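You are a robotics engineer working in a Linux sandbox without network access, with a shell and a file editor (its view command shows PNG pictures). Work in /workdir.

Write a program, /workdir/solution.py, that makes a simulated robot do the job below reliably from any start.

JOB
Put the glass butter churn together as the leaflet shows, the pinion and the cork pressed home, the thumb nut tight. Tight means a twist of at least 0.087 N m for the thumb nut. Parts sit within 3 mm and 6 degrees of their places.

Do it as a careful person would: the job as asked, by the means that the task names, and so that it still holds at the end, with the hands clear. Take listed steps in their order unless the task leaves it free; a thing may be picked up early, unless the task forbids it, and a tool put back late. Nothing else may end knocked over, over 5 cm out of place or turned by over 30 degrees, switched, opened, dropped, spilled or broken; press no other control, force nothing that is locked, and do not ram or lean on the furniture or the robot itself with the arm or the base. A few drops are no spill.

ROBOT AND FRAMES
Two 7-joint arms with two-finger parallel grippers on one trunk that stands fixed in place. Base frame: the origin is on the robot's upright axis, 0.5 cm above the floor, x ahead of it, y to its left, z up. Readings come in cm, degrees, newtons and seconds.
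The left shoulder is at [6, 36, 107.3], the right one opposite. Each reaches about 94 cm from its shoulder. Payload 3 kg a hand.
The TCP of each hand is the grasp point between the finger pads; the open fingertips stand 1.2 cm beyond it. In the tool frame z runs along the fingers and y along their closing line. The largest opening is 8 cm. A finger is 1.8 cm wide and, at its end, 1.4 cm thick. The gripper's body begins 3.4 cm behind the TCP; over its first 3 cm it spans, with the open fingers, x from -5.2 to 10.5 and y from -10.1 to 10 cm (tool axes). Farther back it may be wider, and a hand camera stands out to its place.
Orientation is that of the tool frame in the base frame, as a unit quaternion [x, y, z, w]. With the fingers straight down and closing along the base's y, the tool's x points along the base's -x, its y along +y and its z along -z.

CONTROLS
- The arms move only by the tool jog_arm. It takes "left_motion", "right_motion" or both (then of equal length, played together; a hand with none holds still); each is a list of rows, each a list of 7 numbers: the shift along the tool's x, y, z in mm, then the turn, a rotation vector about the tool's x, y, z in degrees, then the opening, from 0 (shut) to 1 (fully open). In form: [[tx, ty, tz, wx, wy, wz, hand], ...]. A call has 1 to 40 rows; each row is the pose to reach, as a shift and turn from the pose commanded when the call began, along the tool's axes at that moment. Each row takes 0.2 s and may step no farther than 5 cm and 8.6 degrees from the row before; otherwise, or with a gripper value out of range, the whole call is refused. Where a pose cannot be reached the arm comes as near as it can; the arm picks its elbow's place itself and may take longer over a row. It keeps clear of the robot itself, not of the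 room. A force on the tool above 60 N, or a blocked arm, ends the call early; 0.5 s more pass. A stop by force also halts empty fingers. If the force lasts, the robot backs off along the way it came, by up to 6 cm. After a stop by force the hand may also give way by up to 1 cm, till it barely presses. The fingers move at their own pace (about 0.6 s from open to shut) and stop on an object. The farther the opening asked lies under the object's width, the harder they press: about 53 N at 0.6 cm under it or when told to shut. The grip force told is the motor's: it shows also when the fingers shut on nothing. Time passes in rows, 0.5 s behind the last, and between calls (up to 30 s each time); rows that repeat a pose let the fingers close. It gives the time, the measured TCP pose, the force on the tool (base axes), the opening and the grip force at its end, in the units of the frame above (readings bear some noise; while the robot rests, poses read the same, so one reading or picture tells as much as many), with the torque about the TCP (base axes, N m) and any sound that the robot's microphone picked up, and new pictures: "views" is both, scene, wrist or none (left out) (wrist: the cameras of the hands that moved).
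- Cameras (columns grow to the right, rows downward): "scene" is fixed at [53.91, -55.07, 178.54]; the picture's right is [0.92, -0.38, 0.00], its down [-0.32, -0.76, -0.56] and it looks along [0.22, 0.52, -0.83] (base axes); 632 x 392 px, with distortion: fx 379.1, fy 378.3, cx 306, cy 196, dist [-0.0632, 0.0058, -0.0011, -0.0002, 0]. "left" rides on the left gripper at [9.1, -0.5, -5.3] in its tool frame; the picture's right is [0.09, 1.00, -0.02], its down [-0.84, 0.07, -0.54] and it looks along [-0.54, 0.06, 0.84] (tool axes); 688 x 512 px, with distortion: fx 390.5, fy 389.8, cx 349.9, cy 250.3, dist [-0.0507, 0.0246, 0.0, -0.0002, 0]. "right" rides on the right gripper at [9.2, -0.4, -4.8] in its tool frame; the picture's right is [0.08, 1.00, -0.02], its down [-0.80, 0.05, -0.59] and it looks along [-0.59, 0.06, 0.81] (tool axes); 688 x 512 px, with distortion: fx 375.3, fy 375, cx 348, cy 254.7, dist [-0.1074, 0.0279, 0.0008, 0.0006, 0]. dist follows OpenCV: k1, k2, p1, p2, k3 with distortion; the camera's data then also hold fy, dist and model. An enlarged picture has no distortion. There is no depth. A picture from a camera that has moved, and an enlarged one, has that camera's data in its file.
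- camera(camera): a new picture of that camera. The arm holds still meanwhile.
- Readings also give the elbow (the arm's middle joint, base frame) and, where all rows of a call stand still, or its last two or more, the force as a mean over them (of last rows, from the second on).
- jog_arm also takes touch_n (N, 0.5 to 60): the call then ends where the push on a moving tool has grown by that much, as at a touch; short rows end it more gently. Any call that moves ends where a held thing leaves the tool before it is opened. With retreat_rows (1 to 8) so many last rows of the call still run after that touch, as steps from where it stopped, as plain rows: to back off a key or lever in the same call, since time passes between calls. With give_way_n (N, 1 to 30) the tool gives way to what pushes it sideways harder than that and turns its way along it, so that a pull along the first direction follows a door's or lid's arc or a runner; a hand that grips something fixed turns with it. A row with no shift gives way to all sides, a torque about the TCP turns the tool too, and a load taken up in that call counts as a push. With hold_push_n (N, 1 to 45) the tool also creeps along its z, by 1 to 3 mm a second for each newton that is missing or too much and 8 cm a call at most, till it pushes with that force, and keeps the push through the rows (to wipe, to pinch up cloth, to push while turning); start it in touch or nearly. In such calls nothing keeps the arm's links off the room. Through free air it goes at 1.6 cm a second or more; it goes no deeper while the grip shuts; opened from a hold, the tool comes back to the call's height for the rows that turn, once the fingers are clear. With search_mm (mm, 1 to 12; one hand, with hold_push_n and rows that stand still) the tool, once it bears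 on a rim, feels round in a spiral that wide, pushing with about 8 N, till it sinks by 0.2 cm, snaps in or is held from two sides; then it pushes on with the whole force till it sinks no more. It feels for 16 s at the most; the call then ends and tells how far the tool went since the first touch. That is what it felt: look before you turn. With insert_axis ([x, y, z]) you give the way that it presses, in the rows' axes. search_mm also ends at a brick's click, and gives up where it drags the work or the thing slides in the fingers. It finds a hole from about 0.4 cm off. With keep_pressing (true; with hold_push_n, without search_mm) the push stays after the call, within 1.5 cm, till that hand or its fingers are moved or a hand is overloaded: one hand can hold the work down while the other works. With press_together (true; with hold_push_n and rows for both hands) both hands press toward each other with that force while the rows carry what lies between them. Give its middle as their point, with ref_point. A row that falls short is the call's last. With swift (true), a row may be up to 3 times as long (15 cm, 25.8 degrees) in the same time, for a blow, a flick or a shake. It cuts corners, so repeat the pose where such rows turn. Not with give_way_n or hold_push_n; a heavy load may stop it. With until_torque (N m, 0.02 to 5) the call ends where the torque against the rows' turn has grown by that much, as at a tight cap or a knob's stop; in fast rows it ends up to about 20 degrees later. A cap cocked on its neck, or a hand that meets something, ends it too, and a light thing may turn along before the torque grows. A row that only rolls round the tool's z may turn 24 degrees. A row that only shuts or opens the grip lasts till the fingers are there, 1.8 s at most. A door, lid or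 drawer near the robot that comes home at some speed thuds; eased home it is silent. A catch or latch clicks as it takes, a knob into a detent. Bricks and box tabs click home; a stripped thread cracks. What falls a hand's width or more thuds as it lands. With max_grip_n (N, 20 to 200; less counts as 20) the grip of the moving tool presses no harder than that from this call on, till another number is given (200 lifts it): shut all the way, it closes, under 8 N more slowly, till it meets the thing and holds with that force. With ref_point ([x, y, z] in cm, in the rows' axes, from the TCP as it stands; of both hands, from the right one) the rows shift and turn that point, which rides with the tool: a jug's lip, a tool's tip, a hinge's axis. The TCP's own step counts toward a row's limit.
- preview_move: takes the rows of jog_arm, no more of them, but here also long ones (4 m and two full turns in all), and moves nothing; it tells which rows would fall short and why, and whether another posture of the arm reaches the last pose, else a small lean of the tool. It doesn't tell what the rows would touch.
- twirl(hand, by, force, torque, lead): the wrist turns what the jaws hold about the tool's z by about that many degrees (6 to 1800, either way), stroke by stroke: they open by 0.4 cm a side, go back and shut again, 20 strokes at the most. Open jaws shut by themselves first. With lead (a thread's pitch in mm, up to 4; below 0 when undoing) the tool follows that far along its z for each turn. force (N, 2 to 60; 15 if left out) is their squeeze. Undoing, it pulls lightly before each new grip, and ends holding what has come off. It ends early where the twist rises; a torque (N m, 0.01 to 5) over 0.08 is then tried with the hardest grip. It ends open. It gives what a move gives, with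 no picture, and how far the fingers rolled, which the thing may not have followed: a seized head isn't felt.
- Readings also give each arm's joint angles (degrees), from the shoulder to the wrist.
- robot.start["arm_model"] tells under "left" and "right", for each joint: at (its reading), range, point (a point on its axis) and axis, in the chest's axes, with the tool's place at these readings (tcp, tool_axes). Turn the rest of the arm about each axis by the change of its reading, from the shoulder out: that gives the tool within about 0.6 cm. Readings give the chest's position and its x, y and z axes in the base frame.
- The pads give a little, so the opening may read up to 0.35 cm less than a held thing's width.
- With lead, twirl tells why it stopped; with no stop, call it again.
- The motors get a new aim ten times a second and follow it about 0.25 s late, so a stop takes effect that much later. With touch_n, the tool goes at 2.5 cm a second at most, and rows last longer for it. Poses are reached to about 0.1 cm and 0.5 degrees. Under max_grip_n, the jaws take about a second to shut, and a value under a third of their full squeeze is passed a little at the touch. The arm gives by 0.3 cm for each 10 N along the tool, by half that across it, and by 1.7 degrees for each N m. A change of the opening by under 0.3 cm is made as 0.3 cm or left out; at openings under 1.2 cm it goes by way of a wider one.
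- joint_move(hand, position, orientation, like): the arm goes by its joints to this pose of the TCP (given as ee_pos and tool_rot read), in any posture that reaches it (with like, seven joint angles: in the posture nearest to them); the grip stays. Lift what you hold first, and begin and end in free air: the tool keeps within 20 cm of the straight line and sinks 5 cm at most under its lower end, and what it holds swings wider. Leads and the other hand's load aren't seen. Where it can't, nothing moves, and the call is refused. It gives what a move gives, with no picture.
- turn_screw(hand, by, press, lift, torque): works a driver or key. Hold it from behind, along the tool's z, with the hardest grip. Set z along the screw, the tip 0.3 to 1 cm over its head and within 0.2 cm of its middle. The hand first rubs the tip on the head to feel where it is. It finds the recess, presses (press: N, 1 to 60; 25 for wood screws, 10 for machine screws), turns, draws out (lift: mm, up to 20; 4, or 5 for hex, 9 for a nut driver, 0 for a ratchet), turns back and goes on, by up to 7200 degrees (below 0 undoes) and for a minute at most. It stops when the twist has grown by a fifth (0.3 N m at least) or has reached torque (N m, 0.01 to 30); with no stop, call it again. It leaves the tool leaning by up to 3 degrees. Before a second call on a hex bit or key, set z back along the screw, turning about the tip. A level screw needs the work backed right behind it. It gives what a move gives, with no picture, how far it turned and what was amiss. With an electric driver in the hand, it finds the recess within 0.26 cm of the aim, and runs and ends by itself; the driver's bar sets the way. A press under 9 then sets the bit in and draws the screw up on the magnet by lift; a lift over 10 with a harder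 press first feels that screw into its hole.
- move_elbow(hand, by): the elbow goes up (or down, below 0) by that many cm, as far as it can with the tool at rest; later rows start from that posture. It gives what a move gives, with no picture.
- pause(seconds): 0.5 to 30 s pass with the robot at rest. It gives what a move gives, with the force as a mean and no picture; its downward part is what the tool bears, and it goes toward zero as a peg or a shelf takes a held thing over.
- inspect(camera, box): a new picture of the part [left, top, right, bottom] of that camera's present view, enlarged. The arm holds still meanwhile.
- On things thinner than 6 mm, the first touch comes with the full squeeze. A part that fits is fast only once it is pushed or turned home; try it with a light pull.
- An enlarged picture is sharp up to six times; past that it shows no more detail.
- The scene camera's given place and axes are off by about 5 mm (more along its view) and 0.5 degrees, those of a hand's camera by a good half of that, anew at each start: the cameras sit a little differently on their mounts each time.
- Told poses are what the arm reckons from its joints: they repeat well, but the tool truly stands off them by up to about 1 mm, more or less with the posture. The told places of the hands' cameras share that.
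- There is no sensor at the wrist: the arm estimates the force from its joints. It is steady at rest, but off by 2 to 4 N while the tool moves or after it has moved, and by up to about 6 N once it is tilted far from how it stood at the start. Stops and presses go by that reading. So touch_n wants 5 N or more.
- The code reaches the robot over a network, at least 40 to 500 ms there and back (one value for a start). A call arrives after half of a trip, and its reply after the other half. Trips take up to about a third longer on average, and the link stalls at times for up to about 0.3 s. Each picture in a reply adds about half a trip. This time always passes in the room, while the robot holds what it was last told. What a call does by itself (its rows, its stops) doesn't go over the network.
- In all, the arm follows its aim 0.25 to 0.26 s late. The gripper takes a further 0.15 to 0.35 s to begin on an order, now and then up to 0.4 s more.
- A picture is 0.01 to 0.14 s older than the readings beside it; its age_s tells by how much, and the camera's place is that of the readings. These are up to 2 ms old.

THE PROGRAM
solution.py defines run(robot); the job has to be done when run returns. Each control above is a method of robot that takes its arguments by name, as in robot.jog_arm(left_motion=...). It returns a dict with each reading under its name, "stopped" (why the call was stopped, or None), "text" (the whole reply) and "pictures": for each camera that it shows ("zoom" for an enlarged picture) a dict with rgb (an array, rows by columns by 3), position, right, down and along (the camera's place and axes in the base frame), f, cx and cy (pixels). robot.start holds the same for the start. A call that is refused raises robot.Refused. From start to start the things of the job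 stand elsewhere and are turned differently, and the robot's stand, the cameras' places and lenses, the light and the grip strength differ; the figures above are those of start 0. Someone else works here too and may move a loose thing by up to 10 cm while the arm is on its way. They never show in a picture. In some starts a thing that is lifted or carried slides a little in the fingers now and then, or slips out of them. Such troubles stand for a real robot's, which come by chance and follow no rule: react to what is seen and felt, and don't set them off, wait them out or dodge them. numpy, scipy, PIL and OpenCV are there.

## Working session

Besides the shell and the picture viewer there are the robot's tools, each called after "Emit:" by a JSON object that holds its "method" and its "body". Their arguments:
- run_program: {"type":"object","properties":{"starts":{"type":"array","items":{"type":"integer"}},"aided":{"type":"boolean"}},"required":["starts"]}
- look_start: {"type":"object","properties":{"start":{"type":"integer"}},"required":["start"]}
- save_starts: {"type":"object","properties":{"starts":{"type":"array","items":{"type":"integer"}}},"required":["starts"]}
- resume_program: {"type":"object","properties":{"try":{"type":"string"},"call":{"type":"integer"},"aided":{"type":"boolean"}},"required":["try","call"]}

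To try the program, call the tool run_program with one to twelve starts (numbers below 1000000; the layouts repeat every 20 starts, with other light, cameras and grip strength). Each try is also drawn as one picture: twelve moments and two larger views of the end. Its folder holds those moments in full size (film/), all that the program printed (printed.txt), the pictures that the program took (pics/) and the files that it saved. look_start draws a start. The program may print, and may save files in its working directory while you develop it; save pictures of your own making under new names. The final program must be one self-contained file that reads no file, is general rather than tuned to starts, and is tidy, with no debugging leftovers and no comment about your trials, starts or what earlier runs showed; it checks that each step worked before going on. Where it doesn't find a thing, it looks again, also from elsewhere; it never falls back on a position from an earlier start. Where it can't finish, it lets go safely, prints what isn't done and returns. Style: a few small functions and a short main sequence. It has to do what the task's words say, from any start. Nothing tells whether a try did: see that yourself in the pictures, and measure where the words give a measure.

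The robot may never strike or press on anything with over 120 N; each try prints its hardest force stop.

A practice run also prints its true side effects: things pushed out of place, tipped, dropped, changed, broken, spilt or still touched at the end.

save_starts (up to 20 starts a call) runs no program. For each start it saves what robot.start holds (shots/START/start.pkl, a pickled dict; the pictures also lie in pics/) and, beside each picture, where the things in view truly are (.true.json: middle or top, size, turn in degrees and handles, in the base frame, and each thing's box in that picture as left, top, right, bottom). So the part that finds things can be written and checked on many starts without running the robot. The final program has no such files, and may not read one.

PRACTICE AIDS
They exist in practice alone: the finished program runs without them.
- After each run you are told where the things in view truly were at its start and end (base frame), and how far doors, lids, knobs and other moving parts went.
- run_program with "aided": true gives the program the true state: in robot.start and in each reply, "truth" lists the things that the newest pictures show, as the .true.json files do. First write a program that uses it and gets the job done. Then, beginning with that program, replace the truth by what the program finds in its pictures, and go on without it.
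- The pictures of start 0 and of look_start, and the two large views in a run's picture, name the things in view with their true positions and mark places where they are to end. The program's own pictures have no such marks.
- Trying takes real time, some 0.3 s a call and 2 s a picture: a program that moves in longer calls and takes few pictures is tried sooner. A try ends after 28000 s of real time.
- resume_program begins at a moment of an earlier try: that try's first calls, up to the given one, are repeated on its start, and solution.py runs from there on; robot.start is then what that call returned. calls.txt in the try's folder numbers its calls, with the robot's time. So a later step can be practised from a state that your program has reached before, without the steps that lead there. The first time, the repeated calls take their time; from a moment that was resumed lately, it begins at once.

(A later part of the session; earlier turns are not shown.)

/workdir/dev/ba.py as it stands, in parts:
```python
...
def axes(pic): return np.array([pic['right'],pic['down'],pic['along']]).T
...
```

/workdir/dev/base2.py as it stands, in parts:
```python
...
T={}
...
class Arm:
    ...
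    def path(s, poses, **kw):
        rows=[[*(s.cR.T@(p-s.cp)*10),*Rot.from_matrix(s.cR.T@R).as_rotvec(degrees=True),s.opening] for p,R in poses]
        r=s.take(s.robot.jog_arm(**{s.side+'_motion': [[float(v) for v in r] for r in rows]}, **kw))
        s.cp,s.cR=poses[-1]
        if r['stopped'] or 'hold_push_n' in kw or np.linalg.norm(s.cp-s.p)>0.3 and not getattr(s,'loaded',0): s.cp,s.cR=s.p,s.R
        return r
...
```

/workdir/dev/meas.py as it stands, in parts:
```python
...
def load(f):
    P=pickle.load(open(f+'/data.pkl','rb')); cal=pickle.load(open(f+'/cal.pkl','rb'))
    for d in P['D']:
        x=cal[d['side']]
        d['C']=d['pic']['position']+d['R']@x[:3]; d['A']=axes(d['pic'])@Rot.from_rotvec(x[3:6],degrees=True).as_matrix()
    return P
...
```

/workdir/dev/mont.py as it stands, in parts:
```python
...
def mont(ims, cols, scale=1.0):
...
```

```bash
cd /workdir && cat dev/head.py && cat dev/meas.py && cat /tmp/f.py && cat dev/mont.py && cat solution.py | tail -60
```

```text
def run(robot):
    L,R=Arm(robot,'left'),Arm(robot,'right')
    r=robot.camera(camera='scene'); S=r['pictures']['scene']; keep=R.r; R.take(r); R.r=keep; R.snap()
    sx=T['jar']['size'][0]/11.6; sz=T['jar']['size'][2]/13.16
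    def carry(n,g,w,target,clear,force=40,first=False):
        Rm=lean(R.heading(g),35)
        if first: R.swing([*g[:2],J[2]+24],Rm,like=[0,10,0,110,0,40,-170])
        else: R.go([*g[:2],R.cp[2]],Rm)
        R.grip(w); R.fine(g,Rm); R.say(n+' at'); R.grip(0,max_grip_n=force); R.say(n+' held'); R.snap(R.p,3); tell(n)
        R.go([*g[:2],J[2]+26],step=2); R.snap(); tell(n)
        off=R.R.T@(c(n)-R.p)
        Rm=lean(R.heading(target),35); p=target-Rm@off
        R.go([*p[:2],R.cp[2]],Rm,step=3); R.fine(p+UP*clear,Rm); R.snap(R.p,3); R.say('over'); tell(n)
        R.go(p-UP*1,step=.2,touch_n=7); R.say('down'); print('   short',R.p-p); R.snap(); tell(n,'jar')
        return p
    def leave(n,w):
        R.grip(w); R.go([*R.cp[:2],J[2]+26]); R.snap(J+UP*16,6); tell(n,'lid','jar')
    J=c('jar')
    stud=lambda:c('lid')+flat(T['lid']['yaw'])*4.25*sx
import sys; sys.path.insert(0,'/workdir/dev')
from ba import *
from mont import mont
def load(f):
    P=pickle.load(open(f+'/data.pkl','rb')); cal=pickle.load(open(f+'/cal.pkl','rb'))
    for d in P['D']:
        x=cal[d['side']]
        d['C']=d['pic']['position']+d['R']@x[:3]; d['A']=axes(d['pic'])@Rot.from_rotvec(x[3:6],degrees=True).as_matrix()
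    return P
def prj(d,X):
    q=(X-d['C'])@d['A']; p=d['pic']
    return np.stack([p['cx']+p['f']*q[...,0]/q[...,2],p['cy']+p['f']*q[...,1]/q[...,2]],-1)
def profile(d,xy,z0,sx,sz,rr,zlo,zhi,size=520,step=0.5):
    v=np.array([xy[0],xy[1],0])-d['C']*[1,1,0]; v/=np.linalg.norm(v); u=np.array([v[1],-v[0],0])
    k=size/max(2*rr,zhi-zlo)
    r=np.arange(int(2*rr*k))/k-rr; z=zhi-np.arange(int((zhi-zlo)*k))/k
    X=np.array([xy[0],xy[1],z0])+r[None,:,None]*sx*u+z[:,None,None]*sz*np.array([0,0,1])
    uv=prj(d,X).astype(np.float32)
    im=cv2.remap(d['pic']['rgb'][...,::-1].copy(),uv[...,0],uv[...,1],cv2.INTER_LINEAR); o=im.copy()
    for t in np.arange(-20,20,step):
        if -rr<t<rr: cv2.line(o,(int((t+rr)*k),0),(int((t+rr)*k),2000),(255,0,0),1)
        if zlo<t<zhi: cv2.line(o,(0,int((zhi-t)*k)),(2000,int((zhi-t)*k)),(255,0,0),1)
    im=cv2.addWeighted(im,.7,o,.3,0)
    for t in np.arange(-20,20,step*2):
        if -rr<t<rr: cv2.putText(im,f'{t:g}',(int((t+rr)*k),12),0,.4,(0,0,0),1)
        if zlo<t<zhi: cv2.putText(im,f'{t:g}',(0,int((zhi-t)*k)),0,.4,(0,0,0),1)
    return im
if __name__=='__main__':
    P=load('runs/005_start4'); T=P['T']; sx,sz=.911,.993
    ims=[]
    k=0
    for d in P['D']:
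        if d['tag'].startswith('side'):
            n=d['tag'][5:]; t=T[n]
            a={'crank wheel':(3.8,-1,7),'steel washer':None,'cork bung':(1.6,-.4,2.8),'brass pinion':(1.6,-.7,2.5),'thumb nut':(1.7,-.9,2.5),'churn lid':(6,-2,7),'churn paddle':(9,-1,17),'butter churn jar':(8,-1,15)}[n]
            if n=='butter churn jar':
                k+=1
                if k==1: continue
                if k==3: a=(2.5,-.5,4.5)
            if a: ims.append(profile(d,t['centre'][:2],t['foot_top_z'][0],sx,sz,*a,size=440,step=.25 if a[0]<3 else .5 if a[0]<7 else 1))
    cv2.imwrite('/tmp/a.png',mont(ims,4))
import sys; sys.path.insert(0,'/workdir/dev')
from meas import *
from scipy.ndimage import map_coordinates, gaussian_filter1d
def lines(k,s,g):
    t=np.linspace(0,1,20)[:,None]
    a=np.array([k[0],s*(g/2+k[1]),-.45]); b=np.array([k[0],s*(g/2+k[1]),.75])
    c=np.array([.75,s*(g/2+k[2]),k[3]]); d=np.array([-.7,s*(g/2+k[2]),k[3]])
    return [a+(b-a)*t, c+(d-c)*t]
k0=np.array([.9,.92,.8,-.57]); OBS=[]
for f in (4,8,9):
    P=load(f'runs/005_start{f}')
    for side in ('left','right'):
        F=[d for d in P['D'] if d['tag']=='finger' and d['side']==side]; d0=F[0]
        C=np.diag([-1,1,-1.])@(d0['C']-d0['p']); A=np.diag([-1,1,-1.])@d0['A']; obs=[]
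        for i,d in enumerate(F):
            s=(-1,1)[i%2]; v=dict(C=C,A=A,pic=d['pic']); g=np.log(d['pic']['rgb'].mean(2)+8)
            for j,Ln in enumerate(lines(k0,s,d['gap'])):
                uv=prj(v,Ln); t=uv[-1]-uv[0]; t/=np.linalg.norm(t); n=np.array([t[1],-t[0]]); n*=np.sign(n[0])*s
                o=np.arange(-22,22.1,.5); q=uv[:,None]+o[None,:,None]*n
                pr=gaussian_filter1d(np.exp(map_coordinates(g,[q[...,1],q[...,0]],order=1)),2.5,axis=1,order=1)
                obs.append((v,s,d['gap'],j,uv+o[pr.argmax(1)][:,None]*n))
        OBS.append((f,side,obs))
def res(x,parts=False):
    out=[]
    for i,(f,side,obs) in enumerate(OBS):
        for v,s,g,j,uv in obs:
            m=prj(dict(v,C=v['C']+x[4+3*i:7+3*i]),lines(x[:4],s,g)[j]); t=m[-1]-m[0]; t/=np.linalg.norm(t)
            out.append((uv-m[0])@[t[1],-t[0]])
    if parts: return out
    return np.r_[np.concatenate(out),x[4:].reshape(-1,3).mean(0)*3000]
s=least_squares(res,np.r_[k0,np.zeros(18)],loss='soft_l1'); print(s.x[:4]); print(s.x[4:].reshape(-1,3))
print(np.array([np.median(o) for o in res(s.x,True)]).reshape(6,-1).round(1)); print([[o[2] for o in O[2][::4]] for O in OBS])
import sys, cv2, numpy as np
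def mont(ims, cols, scale=1.0):
    ims=[cv2.resize(i,None,fx=scale,fy=scale,interpolation=cv2.INTER_AREA) if scale!=1 else i for i in ims]
    h=max(i.shape[0] for i in ims); w=max(i.shape[1] for i in ims)
    rows=(len(ims)+cols-1)//cols
    out=np.zeros((rows*h,cols*w,3),np.uint8)
    for k,i in enumerate(ims):
        if i.ndim==2: i=np.dstack([i]*3)
        out[k//cols*h:k//cols*h+i.shape[0],k%cols*w:k%cols*w+i.shape[1]]=i
    return out
if __name__=='__main__':
    cv2.imwrite(sys.argv[1],mont([cv2.imread(f) for f in sys.argv[4:]],int(sys.argv[2]),float(sys.argv[3])))
        if r['stopped'] or 'hold_push_n' in kw or np.linalg.norm(s.cp-s.p)>0.3 and not getattr(s,'loaded',0): s.cp,s.cR=s.p,s.R
        return r
    def go(s, p, R=None, step=4.0, **kw):
        R=s.cR if R is None else R; p=np.array(p,float)
        w=Rot.from_matrix(s.cR.T@R).as_rotvec(degrees=True)
        n=min(40,int(max(1,np.ceil(np.linalg.norm(p-s.cp)/step),np.ceil(np.linalg.norm(w)/8))))
        return s.path([(s.cp+(p-s.cp)*i/n, s.cR@Rot.from_rotvec(w*i/n,degrees=True).as_matrix()) for i in range(1,n+1)],**kw)
    def fine(s,p,R=None,tol=0.035,step=2):
        s.go(p,R,step)
        for i in range(6):
            e=p-s.p
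            if np.linalg.norm(e[:2])<tol and abs(e[2])<.1: break
            s.go(s.cp+e*0.8)
        print('   fine',i,(p-s.p)*10)
    def swing(s,p,R,**kw):
        s.take(s.robot.joint_move(hand=s.side,position=[float(v) for v in p],orientation=list(Rot.from_matrix(R).as_quat()),**kw)); s.cp,s.cR=np.array(p),R
        print('   q',s.r[s.side+'_joint angles'])
    def grip(s,w,**kw):
        s.opening=min(1,w/8); return s.path([(s.cp,s.cR)]*2,**kw)
    def snap(s,P=None,half=3):
        r=s.robot.camera(camera=s.side); pic=r['pictures'][s.side]; keep=s.r; s.take(r); s.r=keep
        if P is not None: return zoom(s.robot,s.side,pic,P,half)
def zoom(robot, side, pic, P, half):
    (u,v),z=proj(pic,P); h=half*pic['f']/z
    H,W=pic['rgb'].shape[:2]
    box=np.clip([u-h*W/H,v-h,u+h*W/H,v+h],0,[W,H,W,H])
    try: return robot.inspect(camera=side, box=[int(b) for b in box])['pictures']['zoom']
    except robot.Refused as e: print(e, box)
def run(robot):
    L,R=Arm(robot,'left'),Arm(robot,'right')
    r=robot.camera(camera='scene'); S=r['pictures']['scene']; keep=R.r; R.take(r); R.r=keep; R.snap()
    sx=T['jar']['size'][0]/11.6; sz=T['jar']['size'][2]/13.16
    def carry(n,g,w,target,clear,force=40,first=False):
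        Rm=lean(R.heading(g),35)
        if first: R.swing([*g[:2],J[2]+24],Rm,like=[0,10,0,110,0,40,-170])
        else: R.go([*g[:2],R.cp[2]],Rm)
        R.grip(w); R.fine(g,Rm); R.say(n+' at'); R.grip(0,max_grip_n=force); R.say(n+' held'); R.snap(R.p,3); tell(n)
        R.go([*g[:2],J[2]+26],step=2); R.snap(); tell(n)
        off=R.R.T@(c(n)-R.p)
        Rm=lean(R.heading(target),35); p=target-Rm@off
        R.go([*p[:2],R.cp[2]],Rm,step=3); R.fine(p+UP*clear,Rm); R.snap(R.p,3); R.say('over'); tell(n)
        R.go(p-UP*1,step=.2,touch_n=7); R.say('down'); print('   short',R.p-p); R.snap(); tell(n,'jar')
        return p
    def leave(n,w):
        R.grip(w); R.go([*R.cp[:2],J[2]+26]); R.snap(J+UP*16,6); tell(n,'lid','jar')
    J=c('jar')
    stud=lambda:c('lid')+flat(T['lid']['yaw'])*4.25*sx
    a=T['wheel']['yaw']; N=c('nut')
    def show(tag):
        r=R.r; ex=[l[:70] for l in r['text'].split('\n') if not l.startswith(('left_','right_','chest','time','right joints'))]
        R.snap(); print(tag,r['time'],round(np.degrees(np.arctan2(-R.R[1,0],-R.R[0,0])),1),R.tq,R.f,R.gap,'rel',T['nut']['yaw']-T['lid']['yaw'],T['wheel']['yaw'],T['lid']['yaw'],T['jar']['centre'][:2],*ex)
    def roll(d,n=1,**kw): R.path([(R.cp,R.cR@Rot.from_euler('z',d*i/n,degrees=True).as_matrix()) for i in range(1,n+1)],**kw)
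    R.grip(0,max_grip_n=20); show('shut'); print([k for k in R.r])
    roll(40,2); show('40')
    for k in range(12): roll(2.5); show(k)
    R.grip(3.4); show('open')
    roll(-40,2); R.grip(0,max_grip_n=60); show('shut')
    R.path([(R.cp,R.cR)]*6,hold_push_n=30,keep_pressing=True); show('press')
    for k in range(6): roll(2.5,2,hold_push_n=30,keep_pressing=True); show(k)
    R.grip(3.4); show('open')
```

View /workdir/start0/pics/000_scene.png

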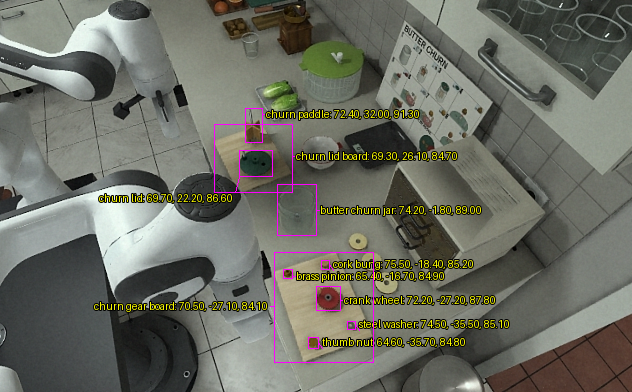

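```bash
cd /workdir && cat > /tmp/a.py <<'E'
import sys; sys.path.insert(0,'/workdir/dev')
from meas import *
ims=[]
for f in (4,8,9):
    P=load(f'runs/005_start{f}')
    print([ (d['side'][0],d['tag']) for d in P['D']])
    for side in ('left','right'):
        F=[d for d in P['D'] if d['tag']=='finger' and d['side']==side]
        ims+=[d['pic']['rgb'][...,::-1] for d in F[:2]]
cv2.imwrite('/tmp/a.png',mont(ims,4,.6))
E
python3 /tmp/a.py | cut -c1-1500 | head -1
```

```text
[('l', 'wide'), ('l', 'finger'), ('l', 'finger'), ('r', 'wide'), ('r', 'finger'), ('r', 'finger'), ('r', 'wide'), ('r', 'side crank wheel'), ('r', 'side steel washer'), ('r', 'side cork bung'), ('r', 'side brass pinion'), ('r', 'side thumb nut'), ('l', 'wide'), ('l', 'side churn lid'), ('l', 'side churn paddle'), ('l', 'side butter churn jar'), ('l', 'wide'), ('l', 'side butter churn jar'), ('l', 'side butter churn jar'), ('r', 'wide'), ('r', 'crank wheel'), ('r', 'steel washer'), ('r', 'cork bung'), ('r', 'brass pinion'), ('r', 'thumb nut'), ('r', 'finger'), ('r', 'finger'), ('r', 'wide'), ('r', 'wide'), ('r', 'wide'), ('r', 'crank wheel'), ('r', 'steel washer'), ('r', 'cork bung'), ('r', 'brass pinion'), ('r', 'thumb nut'), ('r', 'wide'), ('r', 'wide'), ('r', 'finger'), ('r', 'finger'), ('l', 'wide'), ('l', 'churn lid'), ('l', 'churn paddle'), ('l', 'finger'), ('l', 'finger'), ('l', 'wide'), ('l', 'churn lid'), ('l', 'churn paddle'), ('l', 'wide'), ('l', 'churn lid'), ('l', 'churn paddle'), ('l', 'wide'), ('l', 'wide'), ('l', 'butter churn jar'), ('l', 'butter churn jar'), ('l', 'finger'), ('l', 'finger'), ('l', 'wide'), ('l', 'butter churn jar')]
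```

View /tmp/a.png

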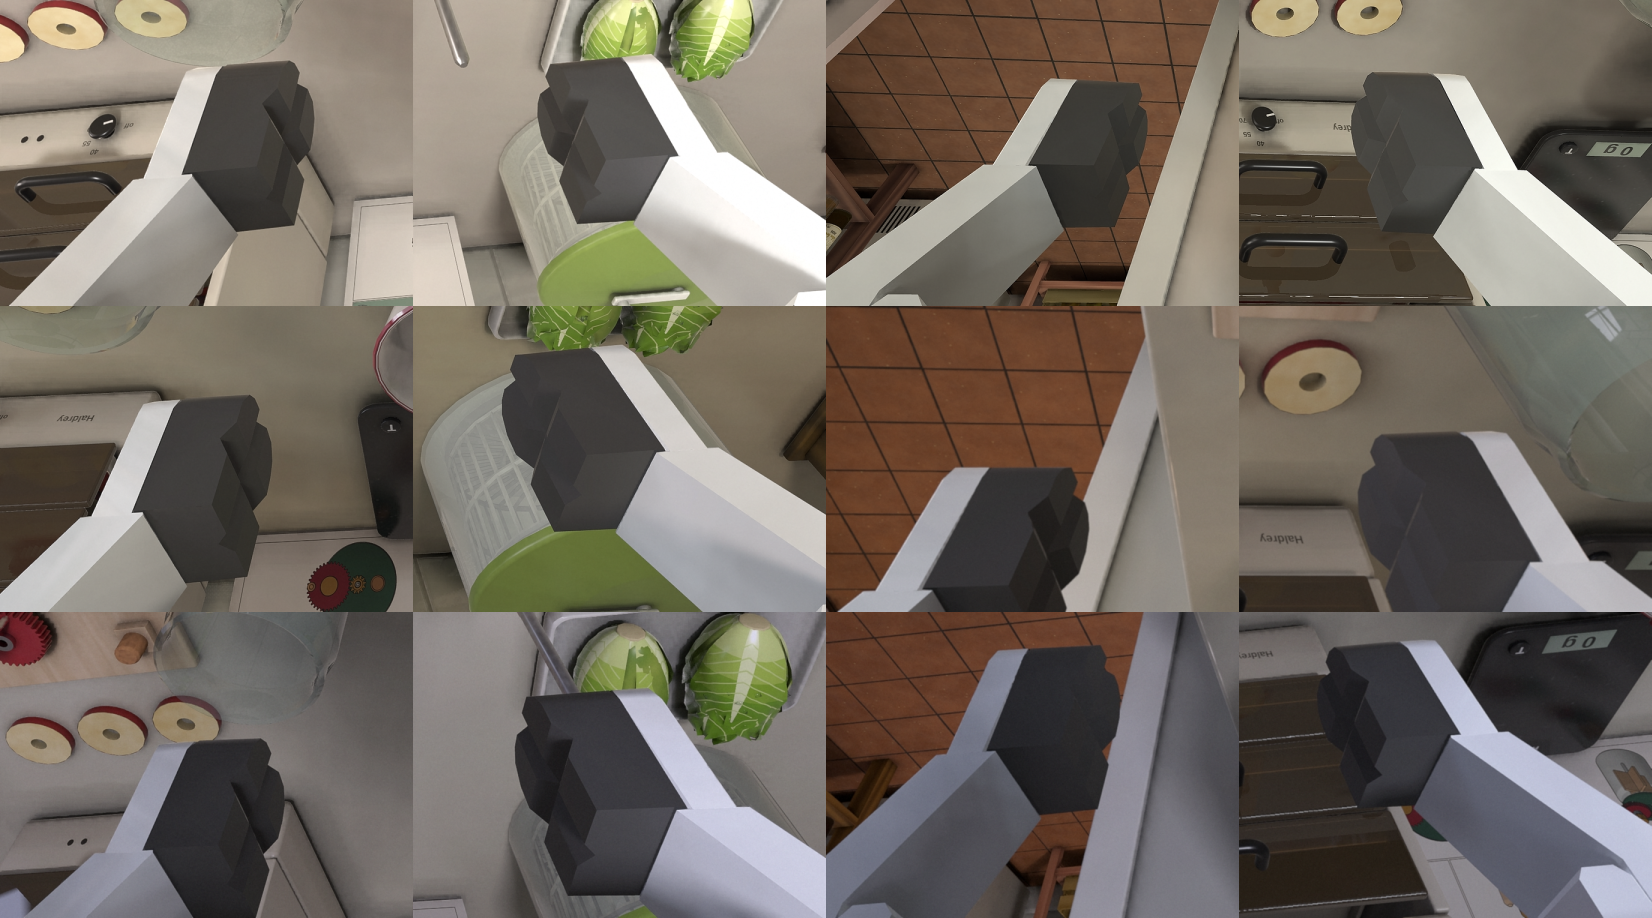

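```bash
cd /workdir && cat > /tmp/a.py <<'E'
import sys; sys.path.insert(0,'/workdir/dev')
from meas import *
ims=[]
P=load(f'runs/005_start8')
D=P['D']
idx=[6,7,8,9,10,11,12,13,14,15,18,19,20,21,22,23,24,40,41,52]
cv2.imwrite('/tmp/a.png',mont([D[i]['pic']['rgb'][...,::-1] for i in idx],5,.55))
E
python3 /tmp/a.py
```

```text
(no output)
```

View /tmp/a.png

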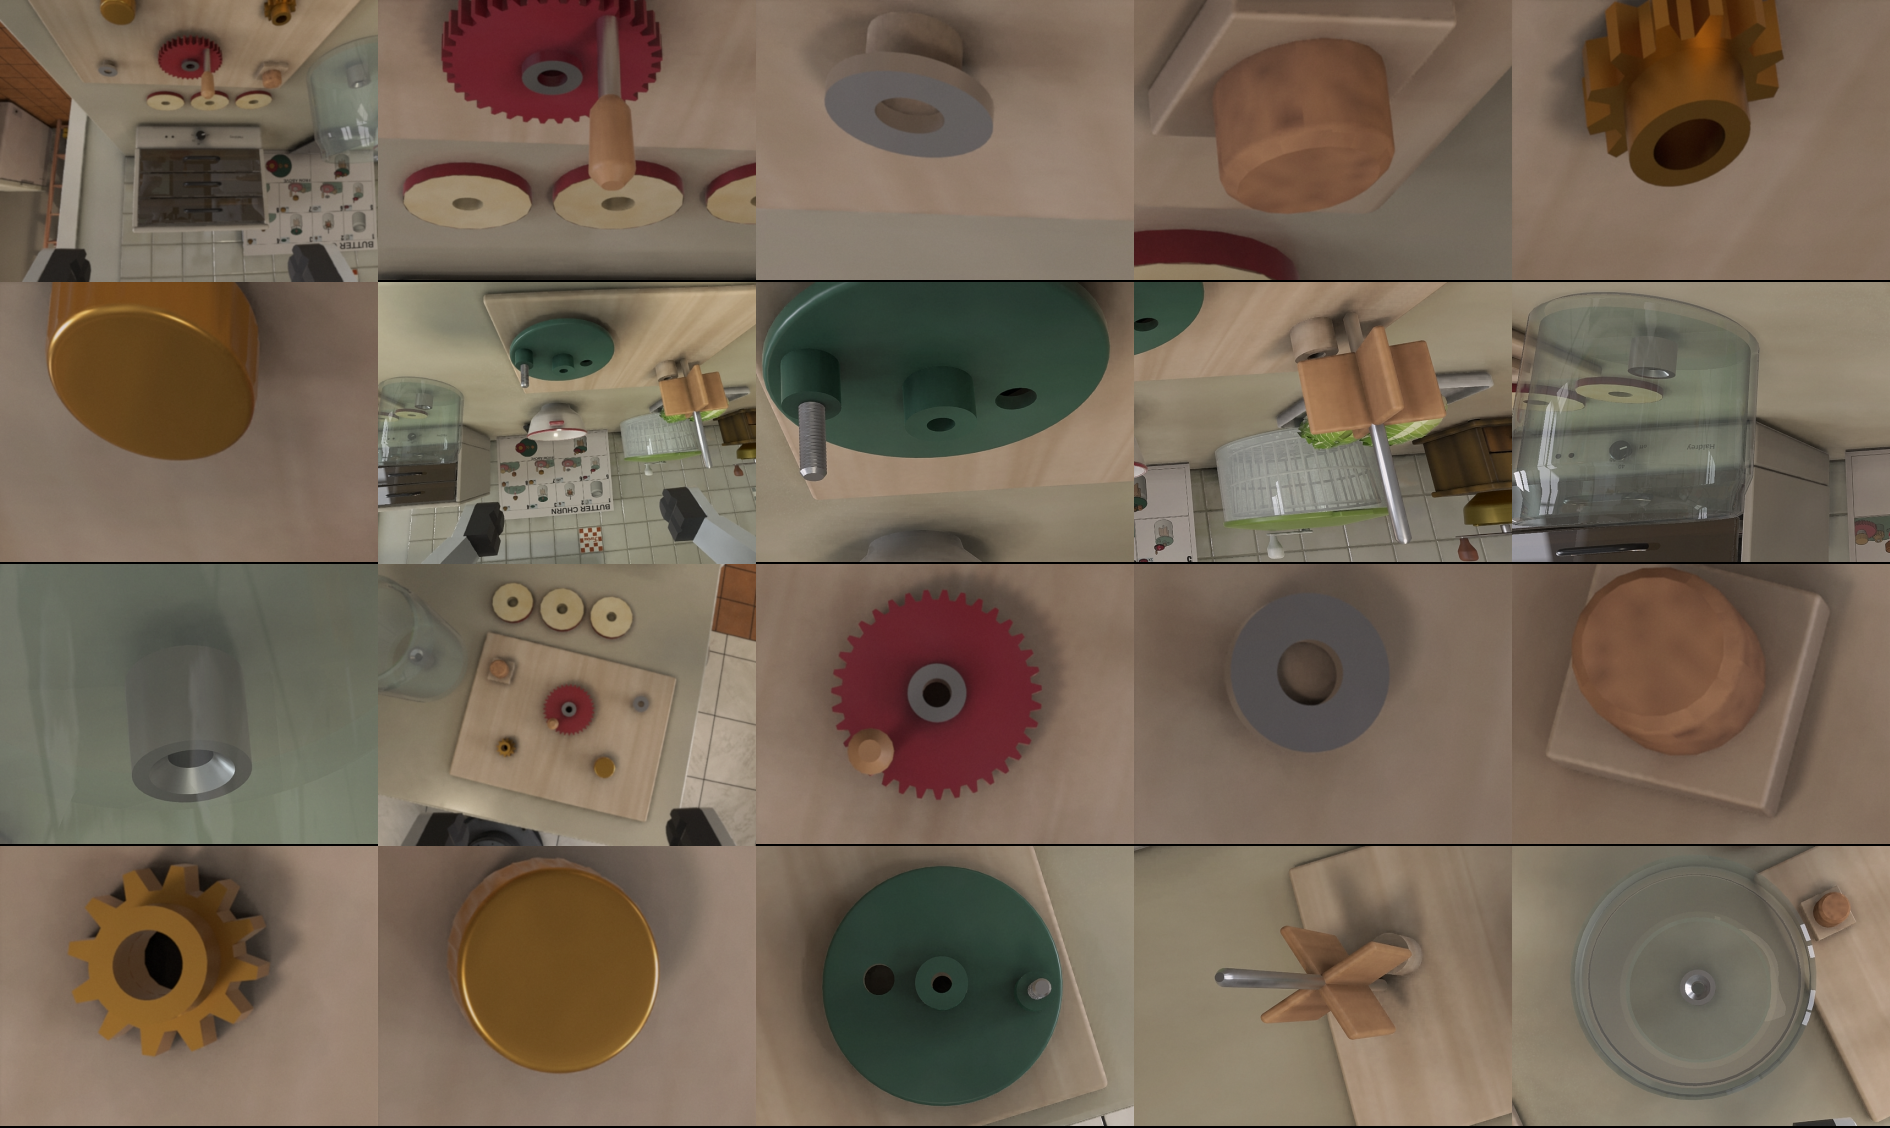

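```bash
cd /workdir
python3 - <<'E'
import pickle,json,numpy as np
s=pickle.load(open('/workdir/shots/0/start.pkl','rb'))
print([k for k in s])
for side in ('left','right'):
    m=s['arm_model'][side]; print(type(m), m if side=='left' else [j['range'] for j in m['joints']])
print({k:v for k,v in s['pictures']['left'].items() if k!='rgb'})
P=pickle.load(open('/workdir/runs/005_start8/data.pkl','rb'))
print(P['T']['crank wheel']); print({k:v for k,v in P['D'][1]['pic'].items() if k!='rgb'})
import cv2,scipy; print(cv2.__version__,scipy.__version__,np.__version__)
E
```

```text
['stopped', 'text', 'time', 'left_ee_pos', 'left_tool_rot', 'left_wrist_force', 'left_wrist_torque', 'left_finger_gap', 'left_grip_force', 'left_joint angles', 'left_elbow', 'right_ee_pos', 'right_tool_rot', 'right_wrist_force', 'right_wrist_torque', 'right_finger_gap', 'right_grip_force', 'right_joint angles', 'right_elbow', 'chest position', 'chest axes', 'pictures', 'arm_model']
<class 'dict'> {'at': [12.19, -15.85, 8.48, 125.55, 2.46, 70.16, 19.48], 'range': [[-164.0, 164.0], [-99.0, 99.0], [-164.0, 164.0], [6.0, 174.0], [-164.0, 164.0], [-33.0, 179.0], [-209.0, 119.0]], 'point': [[6.0, 36.0, 0.0], [6.0, 36.0, 0.0], [-2.44, 37.82, 30.4], [4.98, 34.98, 32.63], [41.54, 21.64, 27.35], [41.54, 21.64, 27.35], [49.84, 18.7, 16.65]], 'axis': [[0.0, 0.0, -1.0], [0.2111, 0.9775, 0.0], [0.267, -0.0577, -0.962], [0.3474, 0.9369, 0.0403], [-0.8866, 0.3142, 0.3394], [0.334, 0.9426, -0.0001], [0.0001, 0.0001, 1.0]], 'slides': [False, False, False, False, False, False, False], 'tcp': [49.84, 18.7, 6.65], 'tool_axes': [[-1.0, 0.0005, 0.0001], [0.0005, 1.0, -0.0001], [-0.0001, -0.0001, -1.0]]}Traceback (most recent call last):
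  File "<stdin>", line 5, in <module>
KeyError: 'joints'
```

```bash
cd /workdir && python3 - <<'E'
import pickle,json,numpy as np
s=pickle.load(open('/workdir/shots/0/start.pkl','rb'))
print(s['arm_model']['right']['range'],s['arm_model']['right']['axis'][6])
print({k:v for k,v in s['pictures']['left'].items() if k!='rgb'})
P=pickle.load(open('/workdir/runs/005_start8/data.pkl','rb'))
print(P['T']['crank wheel']); print({k:v for k,v in P['D'][1]['pic'].items() if k!='rgb'})
import cv2,scipy; print(cv2.__version__,scipy.__version__,np.__version__)
from scipy.spatial.transform import Rotation as Rot
np.set_printoptions(precision=1,suppress=True)
for i in range(20):
    s=pickle.load(open(f'/workdir/shots/{i}/start.pkl','rb')); o=[]
    for side in ('left','right'):
        p=s['pictures'][side]; R=Rot.from_quat(s[side+'_tool_rot']).as_matrix(); a=R.T@p['along']
        o+=[np.array(s[side+'_ee_pos']),R.T@(p['position']-np.array(s[side+'_ee_pos'])),round(np.degrees(np.arctan2(-a[0],a[2]))),round(p['f'])]
    print(i,*o)
E
grep -m3 "  q " runs/010_start12/printed.txt runs/006_start7/printed.txt
```

```text
[[-164.0, 164.0], [-99.0, 99.0], [-164.0, 164.0], [6.0, 174.0], [-164.0, 164.0], [-33.0, 179.0], [-209.0, 119.0]] [-0.0002, 0.0, -1.0]
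{'position': array([ 40.78,  18.02, 119.19]), 'right': array([-0.0924,  0.9956,  0.0161]), 'down': array([0.8391, 0.0692, 0.5394]), 'along': array([ 0.5359,  0.0634, -0.8419]), 'f': 390.5, 'cx': 349.9, 'cy': 250.3, 'fy': 389.8, 'dist': array([-0.0507,  0.0246,  0.    , -0.0002,  0.    ]), 'model': 'radial', 'age_s': 0.094}
{'name': 'crank wheel', 'centre': [71.6, -24.2, 96.7], 'size': [6.9, 6.7, 6.2], 'yaw': 146.0, 'tilt': 0, 'foot_top_z': [93.5, 99.8]}
{'position': array([ 51.24,  22.07, 131.02]), 'right': array([0.0717, 0.9967, 0.0383]), 'down': array([ 0.8495, -0.0811,  0.5213]), 'along': array([ 0.5226, -0.0048, -0.8526]), 'f': 1105.7, 'cx': 790.7, 'cy': -302.5, 'age_s': 0.024}
4.12.0 1.16.1 2.3.5
0 [ 49.8  18.7 113.9] [ 9.  -0.7 -5.3] 32 390 [ 53.2 -29.8 116.8] [ 9.1 -0.4 -4.7] 36 375
1 [ 47.8   8.5 127.6] [ 9.   0.4 -5.4] 34 464 [ 42.  -33.4 133.2] [ 8.9 -0.5 -4.8] 35 414
2 [ 53.3  20.6 132.1] [ 8.8 -0.4 -5.2] 30 379 [ 44.1 -20.3 133.4] [ 8.4  0.5 -4.8] 38 386
3 [ 56.9  30.1 118. ] [ 9.2  0.  -4.6] 36 343 [ 62.6 -18.3 113.6] [ 8.7  0.2 -5.1] 39 376
4 [ 54.   20.1 116.4] [ 9.3  0.1 -5.1] 38 407 [ 60.1 -33.9 115.6] [ 8.6 -0.3 -5. ] 32 393
5 [ 62.2  27.  126.5] [ 9.2 -0.1 -4.8] 29 421 [ 58.9 -17.9 126.3] [ 8.8 -0.6 -4.7] 32 401
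6 [ 52.5  31.  115.7] [ 8.7 -0.7 -5. ] 37 379 [ 51.4 -23.  120.5] [ 8.5 -0.5 -5. ] 38 379
7 [ 58.1  14.7 119.5] [ 9.  -0.5 -4.8] 33 411 [ 51.6 -23.3 125.5] [ 8.8  0.3 -5. ] 33 441
8 [ 60.2  22.8 126.1] [ 8.9 -0.7 -4.9] 32 365 [ 57.  -30.  120.3] [ 8.9 -0.3 -4.9] 30 445
9 [ 48.8  25.5 118.1] [ 8.8 -0.1 -5.1] 30 409 [ 63.7 -20.2 116.3] [ 8.5 -0.3 -4.7] 36 359
10 [ 53.2  15.1 121.3] [ 8.8 -0.4 -4.9] 30 429 [ 59.9 -27.4 119.5] [ 8.8  0.1 -4.9] 34 372
11 [ 57.3  24.1 132.3] [ 9.3  0.4 -5.1] 33 400 [ 46.7 -12.9 131.9] [ 9.  -0.3 -4.9] 31 378
12 [ 53.6  17.  124.5] [ 8.4 -0.5 -5. ] 37 418 [ 50.9 -21.1 128.5] [ 8.5 -0.3 -5.2] 37 410
13 [ 58.9   7.9 121.7] [ 9.  -0.2 -5.3] 33 400 [ 42.7 -30.2 117.5] [ 9.2 -0.5 -5.1] 35 381
14 [ 59.5  26.8 114.5] [ 8.4 -0.2 -5.1] 34 400 [ 52.6 -20.6 120.7] [ 8.6 -0.5 -4.9] 33 384
15 [ 52.1  30.5 135.2] [ 8.7 -0.  -5. ] 38 463 [ 49.7 -15.8 128.4] [ 9.1 -0.3 -4.9] 33 374
16 [ 52.5   9.5 123.8] [ 9.1 -0.4 -5.2] 31 462 [ 51.8 -40.2 127.9] [ 8.3  0.2 -4.9] 37 431
17 [ 50.7  12.8 130.1] [ 8.7  0.2 -4.7] 34 347 [ 50.4 -22.7 128.4] [ 8.5 -0.6 -5.3] 39 451
18 [ 58.1  36.4 116.2] [ 8.7  0.2 -5.2] 37 446 [ 62.5 -26.1 112.1] [ 9.3 -0.3 -5.2] 36 463
19 [ 60.5  22.  129.8] [ 8.6 -0.2 -5.1] 37 410 [ 57.8 -35.7 124.9] [ 8.8  0.1 -4.8] 38 390
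runs/010_start12/printed.txt:   q [12.4, -11.9, -12.5, 131.3, -5.2, 25.4, -176.4]
runs/010_start12/printed.txt:   q [16.2, -2.9, 2.1, 118.9, 0.2, 28.9, -180.0]
runs/006_start7/printed.txt:   q [25.1, -2.8, -25.6, 132.2, -3.4, 15.3, -177.4]
```

```bash
mkdir -p /workdir/src && cd /workdir && cat > src/10_things.py <<'E'
"""Put the glass butter churn together: paddle, lid, pinion, crank wheel, washer, thumb nut, cork.

Lengths are in cm and angles in degrees. Things are found by fitting edge models to the hand cameras'
pictures; the kit's size and the counter's height are measured anew at every start.
"""
from dataclasses import dataclass, field, replace

import cv2
import numpy as np
from scipy.spatial.transform import Rotation

UP = np.array([0.0, 0.0, 1.0])


class Trouble(Exception):
    """A step did not work."""


# ---------------------------------------------------------------- geometry

def norm(vectors):
    return np.linalg.norm(vectors, axis=-1)


def wrap(angle, period=360):
    return (angle + period / 2) % period - period / 2


def bearing(vector):
    return np.degrees(np.arctan2(vector[1], vector[0]))


def level(angle):
    """Horizontal unit vectors at these bearings."""
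    angle = np.radians(angle)
    return np.stack([np.cos(angle), np.sin(angle), 0 * angle], axis=-1)


def at_height(point, z):
    return np.array([point[0], point[1], z])


def turn(rotvec):
    return Rotation.from_rotvec(rotvec, degrees=True).as_matrix()


def turn_vector(matrix):
    return Rotation.from_matrix(matrix).as_rotvec(degrees=True)


def attitude(heading, lean):
    """Tool axes: fingers closing level, leaning from straight down toward the heading, camera ahead."""
    return turn(UP * heading) @ turn([0, -lean, 0]) @ np.diag([1.0, -1.0, -1.0])


# ---------------------------------------------------------------- the kit

@dataclass
class Shape:
    """A thing at its nominal size, upright on its foot."""
    drums: tuple = ()   # solid cylinders: (radius, bottom, top, x of the axis)
    rings: tuple = ()   # further circular edges: (radius, height, x of the axis)
    wires: tuple = ()   # further straight edges: (end, end)
    colour: str = ""
    patch: tuple = ()   # where the colour shows from above: (radius, height)


def gear_wires(teeth, root, tip, root_half, tip_half, height):
    corners = [level(360 * k / teeth + side) * radius + UP * height for k in range(teeth)
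               for side, radius in ((-root_half, root), (-tip_half, tip), (tip_half, tip), (root_half, root))]
    return tuple(zip(corners, corners[1:] + corners[:1]))


def blade_wires():
    edges = [((3.6, -0.3, 8.45), (3.6, 0.3, 8.45))]
    edges += [((0.5, y, 8.45), (3.6, y, 8.45)) for y in (-0.3, 0.3)]
    return tuple(np.array(edge) @ turn(UP * angle) for edge in edges for angle in (0, 90, 180, 270))


def pad_wires():
    edges = [((0.9, 4.93, -0.45), (0.9, 4.93, 0.75)), ((0.75, 4.81, -0.555), (-0.7, 4.81, -0.555))]
    return tuple(np.array(edge) * [1, side, 1] for edge in edges for side in (-1, 1))


STUD, CORK_HOLE, HANDLE = 4.25, -3.0, 2.5
SHAPES = {
    "pads": Shape(wires=pad_wires()),
    "jar": Shape(rings=((5.3, 13.16, 0), (5.0, 13.16, 0), (1.2, 3.25, 0), (0.85, 3.25, 0))),
    "paddle": Shape(((0.4, 8.5, 16.2, 0),), (), blade_wires(), "wood", (0.55, 8.5)),
    "lid": Shape(((5.7, 0, 1.5, 0), (1.2, 1.6, 3.1, 0), (0.9, 1.6, 3.1, STUD), (0.4, 3.1, 5.7, STUD)),
                 ((0.45, 3.1, 0), (0.72, 1.6, CORK_HOLE)), (), "teal", (5.0, 1.6)),
    "pinion": Shape(((0.75, 0.9, 1.82, 0),), ((0.44, 1.82, 0),), (), "brass", (0.6, 1.82)),
    "wheel": Shape(((0.9, 0.9, 1.4, 0), (0.3, 0.9, 3.5, HANDLE), (0.65, 3.7, 6.1, HANDLE)), ((0.45, 1.4, 0),),
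                   gear_wires(40, 3.0, 3.3, 2.7, 1.3, 0.9), "red", (2.4, 0.9)),
    "washer": Shape(((1.05, 0, 0.3, 0),), ((0.44, 0.3, 0),), (), "steel", (0.75, 0.3)),
    "nut": Shape(((1.3, 0, 1.68, 0),), (), (), "brass", (0.6, 1.72)),
    "cork": Shape(((1.1, 0.9, 2.1, 0),), ((0.95, 2.23, 0),), (), "wood", (0.6, 2.23)),
}


@dataclass
class Thing:
    """A shape, stretched to the kit's size, at a pose."""
    name: str
    foot: np.ndarray
    scale: np.ndarray
    axes: np.ndarray = field(default_factory=lambda: np.eye(3))

    @property
    def shape(self):
        return SHAPES[self.name]

    @property
    def yaw(self):
        return bearing(self.axes[:, 0])

    @property
    def tilt(self):
        return np.degrees(np.arccos(min(1, self.axes[2, 2])))

    def world(self, points):
        return self.foot + (np.asarray(points) * self.scale) @ self.axes.T

    def local(self, points):
        return (points - self.foot) @ self.axes / self.scale

    def nudged(self, step):
        """After a shift (3 numbers), a turn (3) and a relative growth in width and height (2)."""
        return Thing(self.name, self.foot + step[:3], self.scale * (1 + step[[6, 6, 7]]), turn(step[3:6]) @ self.axes)
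E
cat > dev/build.py <<'E'
"""python3 dev/build.py [extra files...] : concatenate src/*.py (+ dev add-ons) into solution.py"""
import sys,glob
files=sorted(glob.glob('/workdir/src/*.py'))+sys.argv[1:]
s='\n\n'.join(open(f).read() for f in files)
compile(s,'solution.py','exec'); open('/workdir/solution.py','w').write(s); print(len(s.split('\n')),'lines')
E
cat > dev/lib.py <<'E'
import glob,sys,pickle,json,time
sys.path.insert(0,'/workdir/dev')
from mont import mont
for _f in sorted(glob.glob('/workdir/src/*.py')): exec(compile(open(_f).read(),_f,'exec'))
np.set_printoptions(suppress=True, precision=2, linewidth=200)
E
```

```text
(no output)
```

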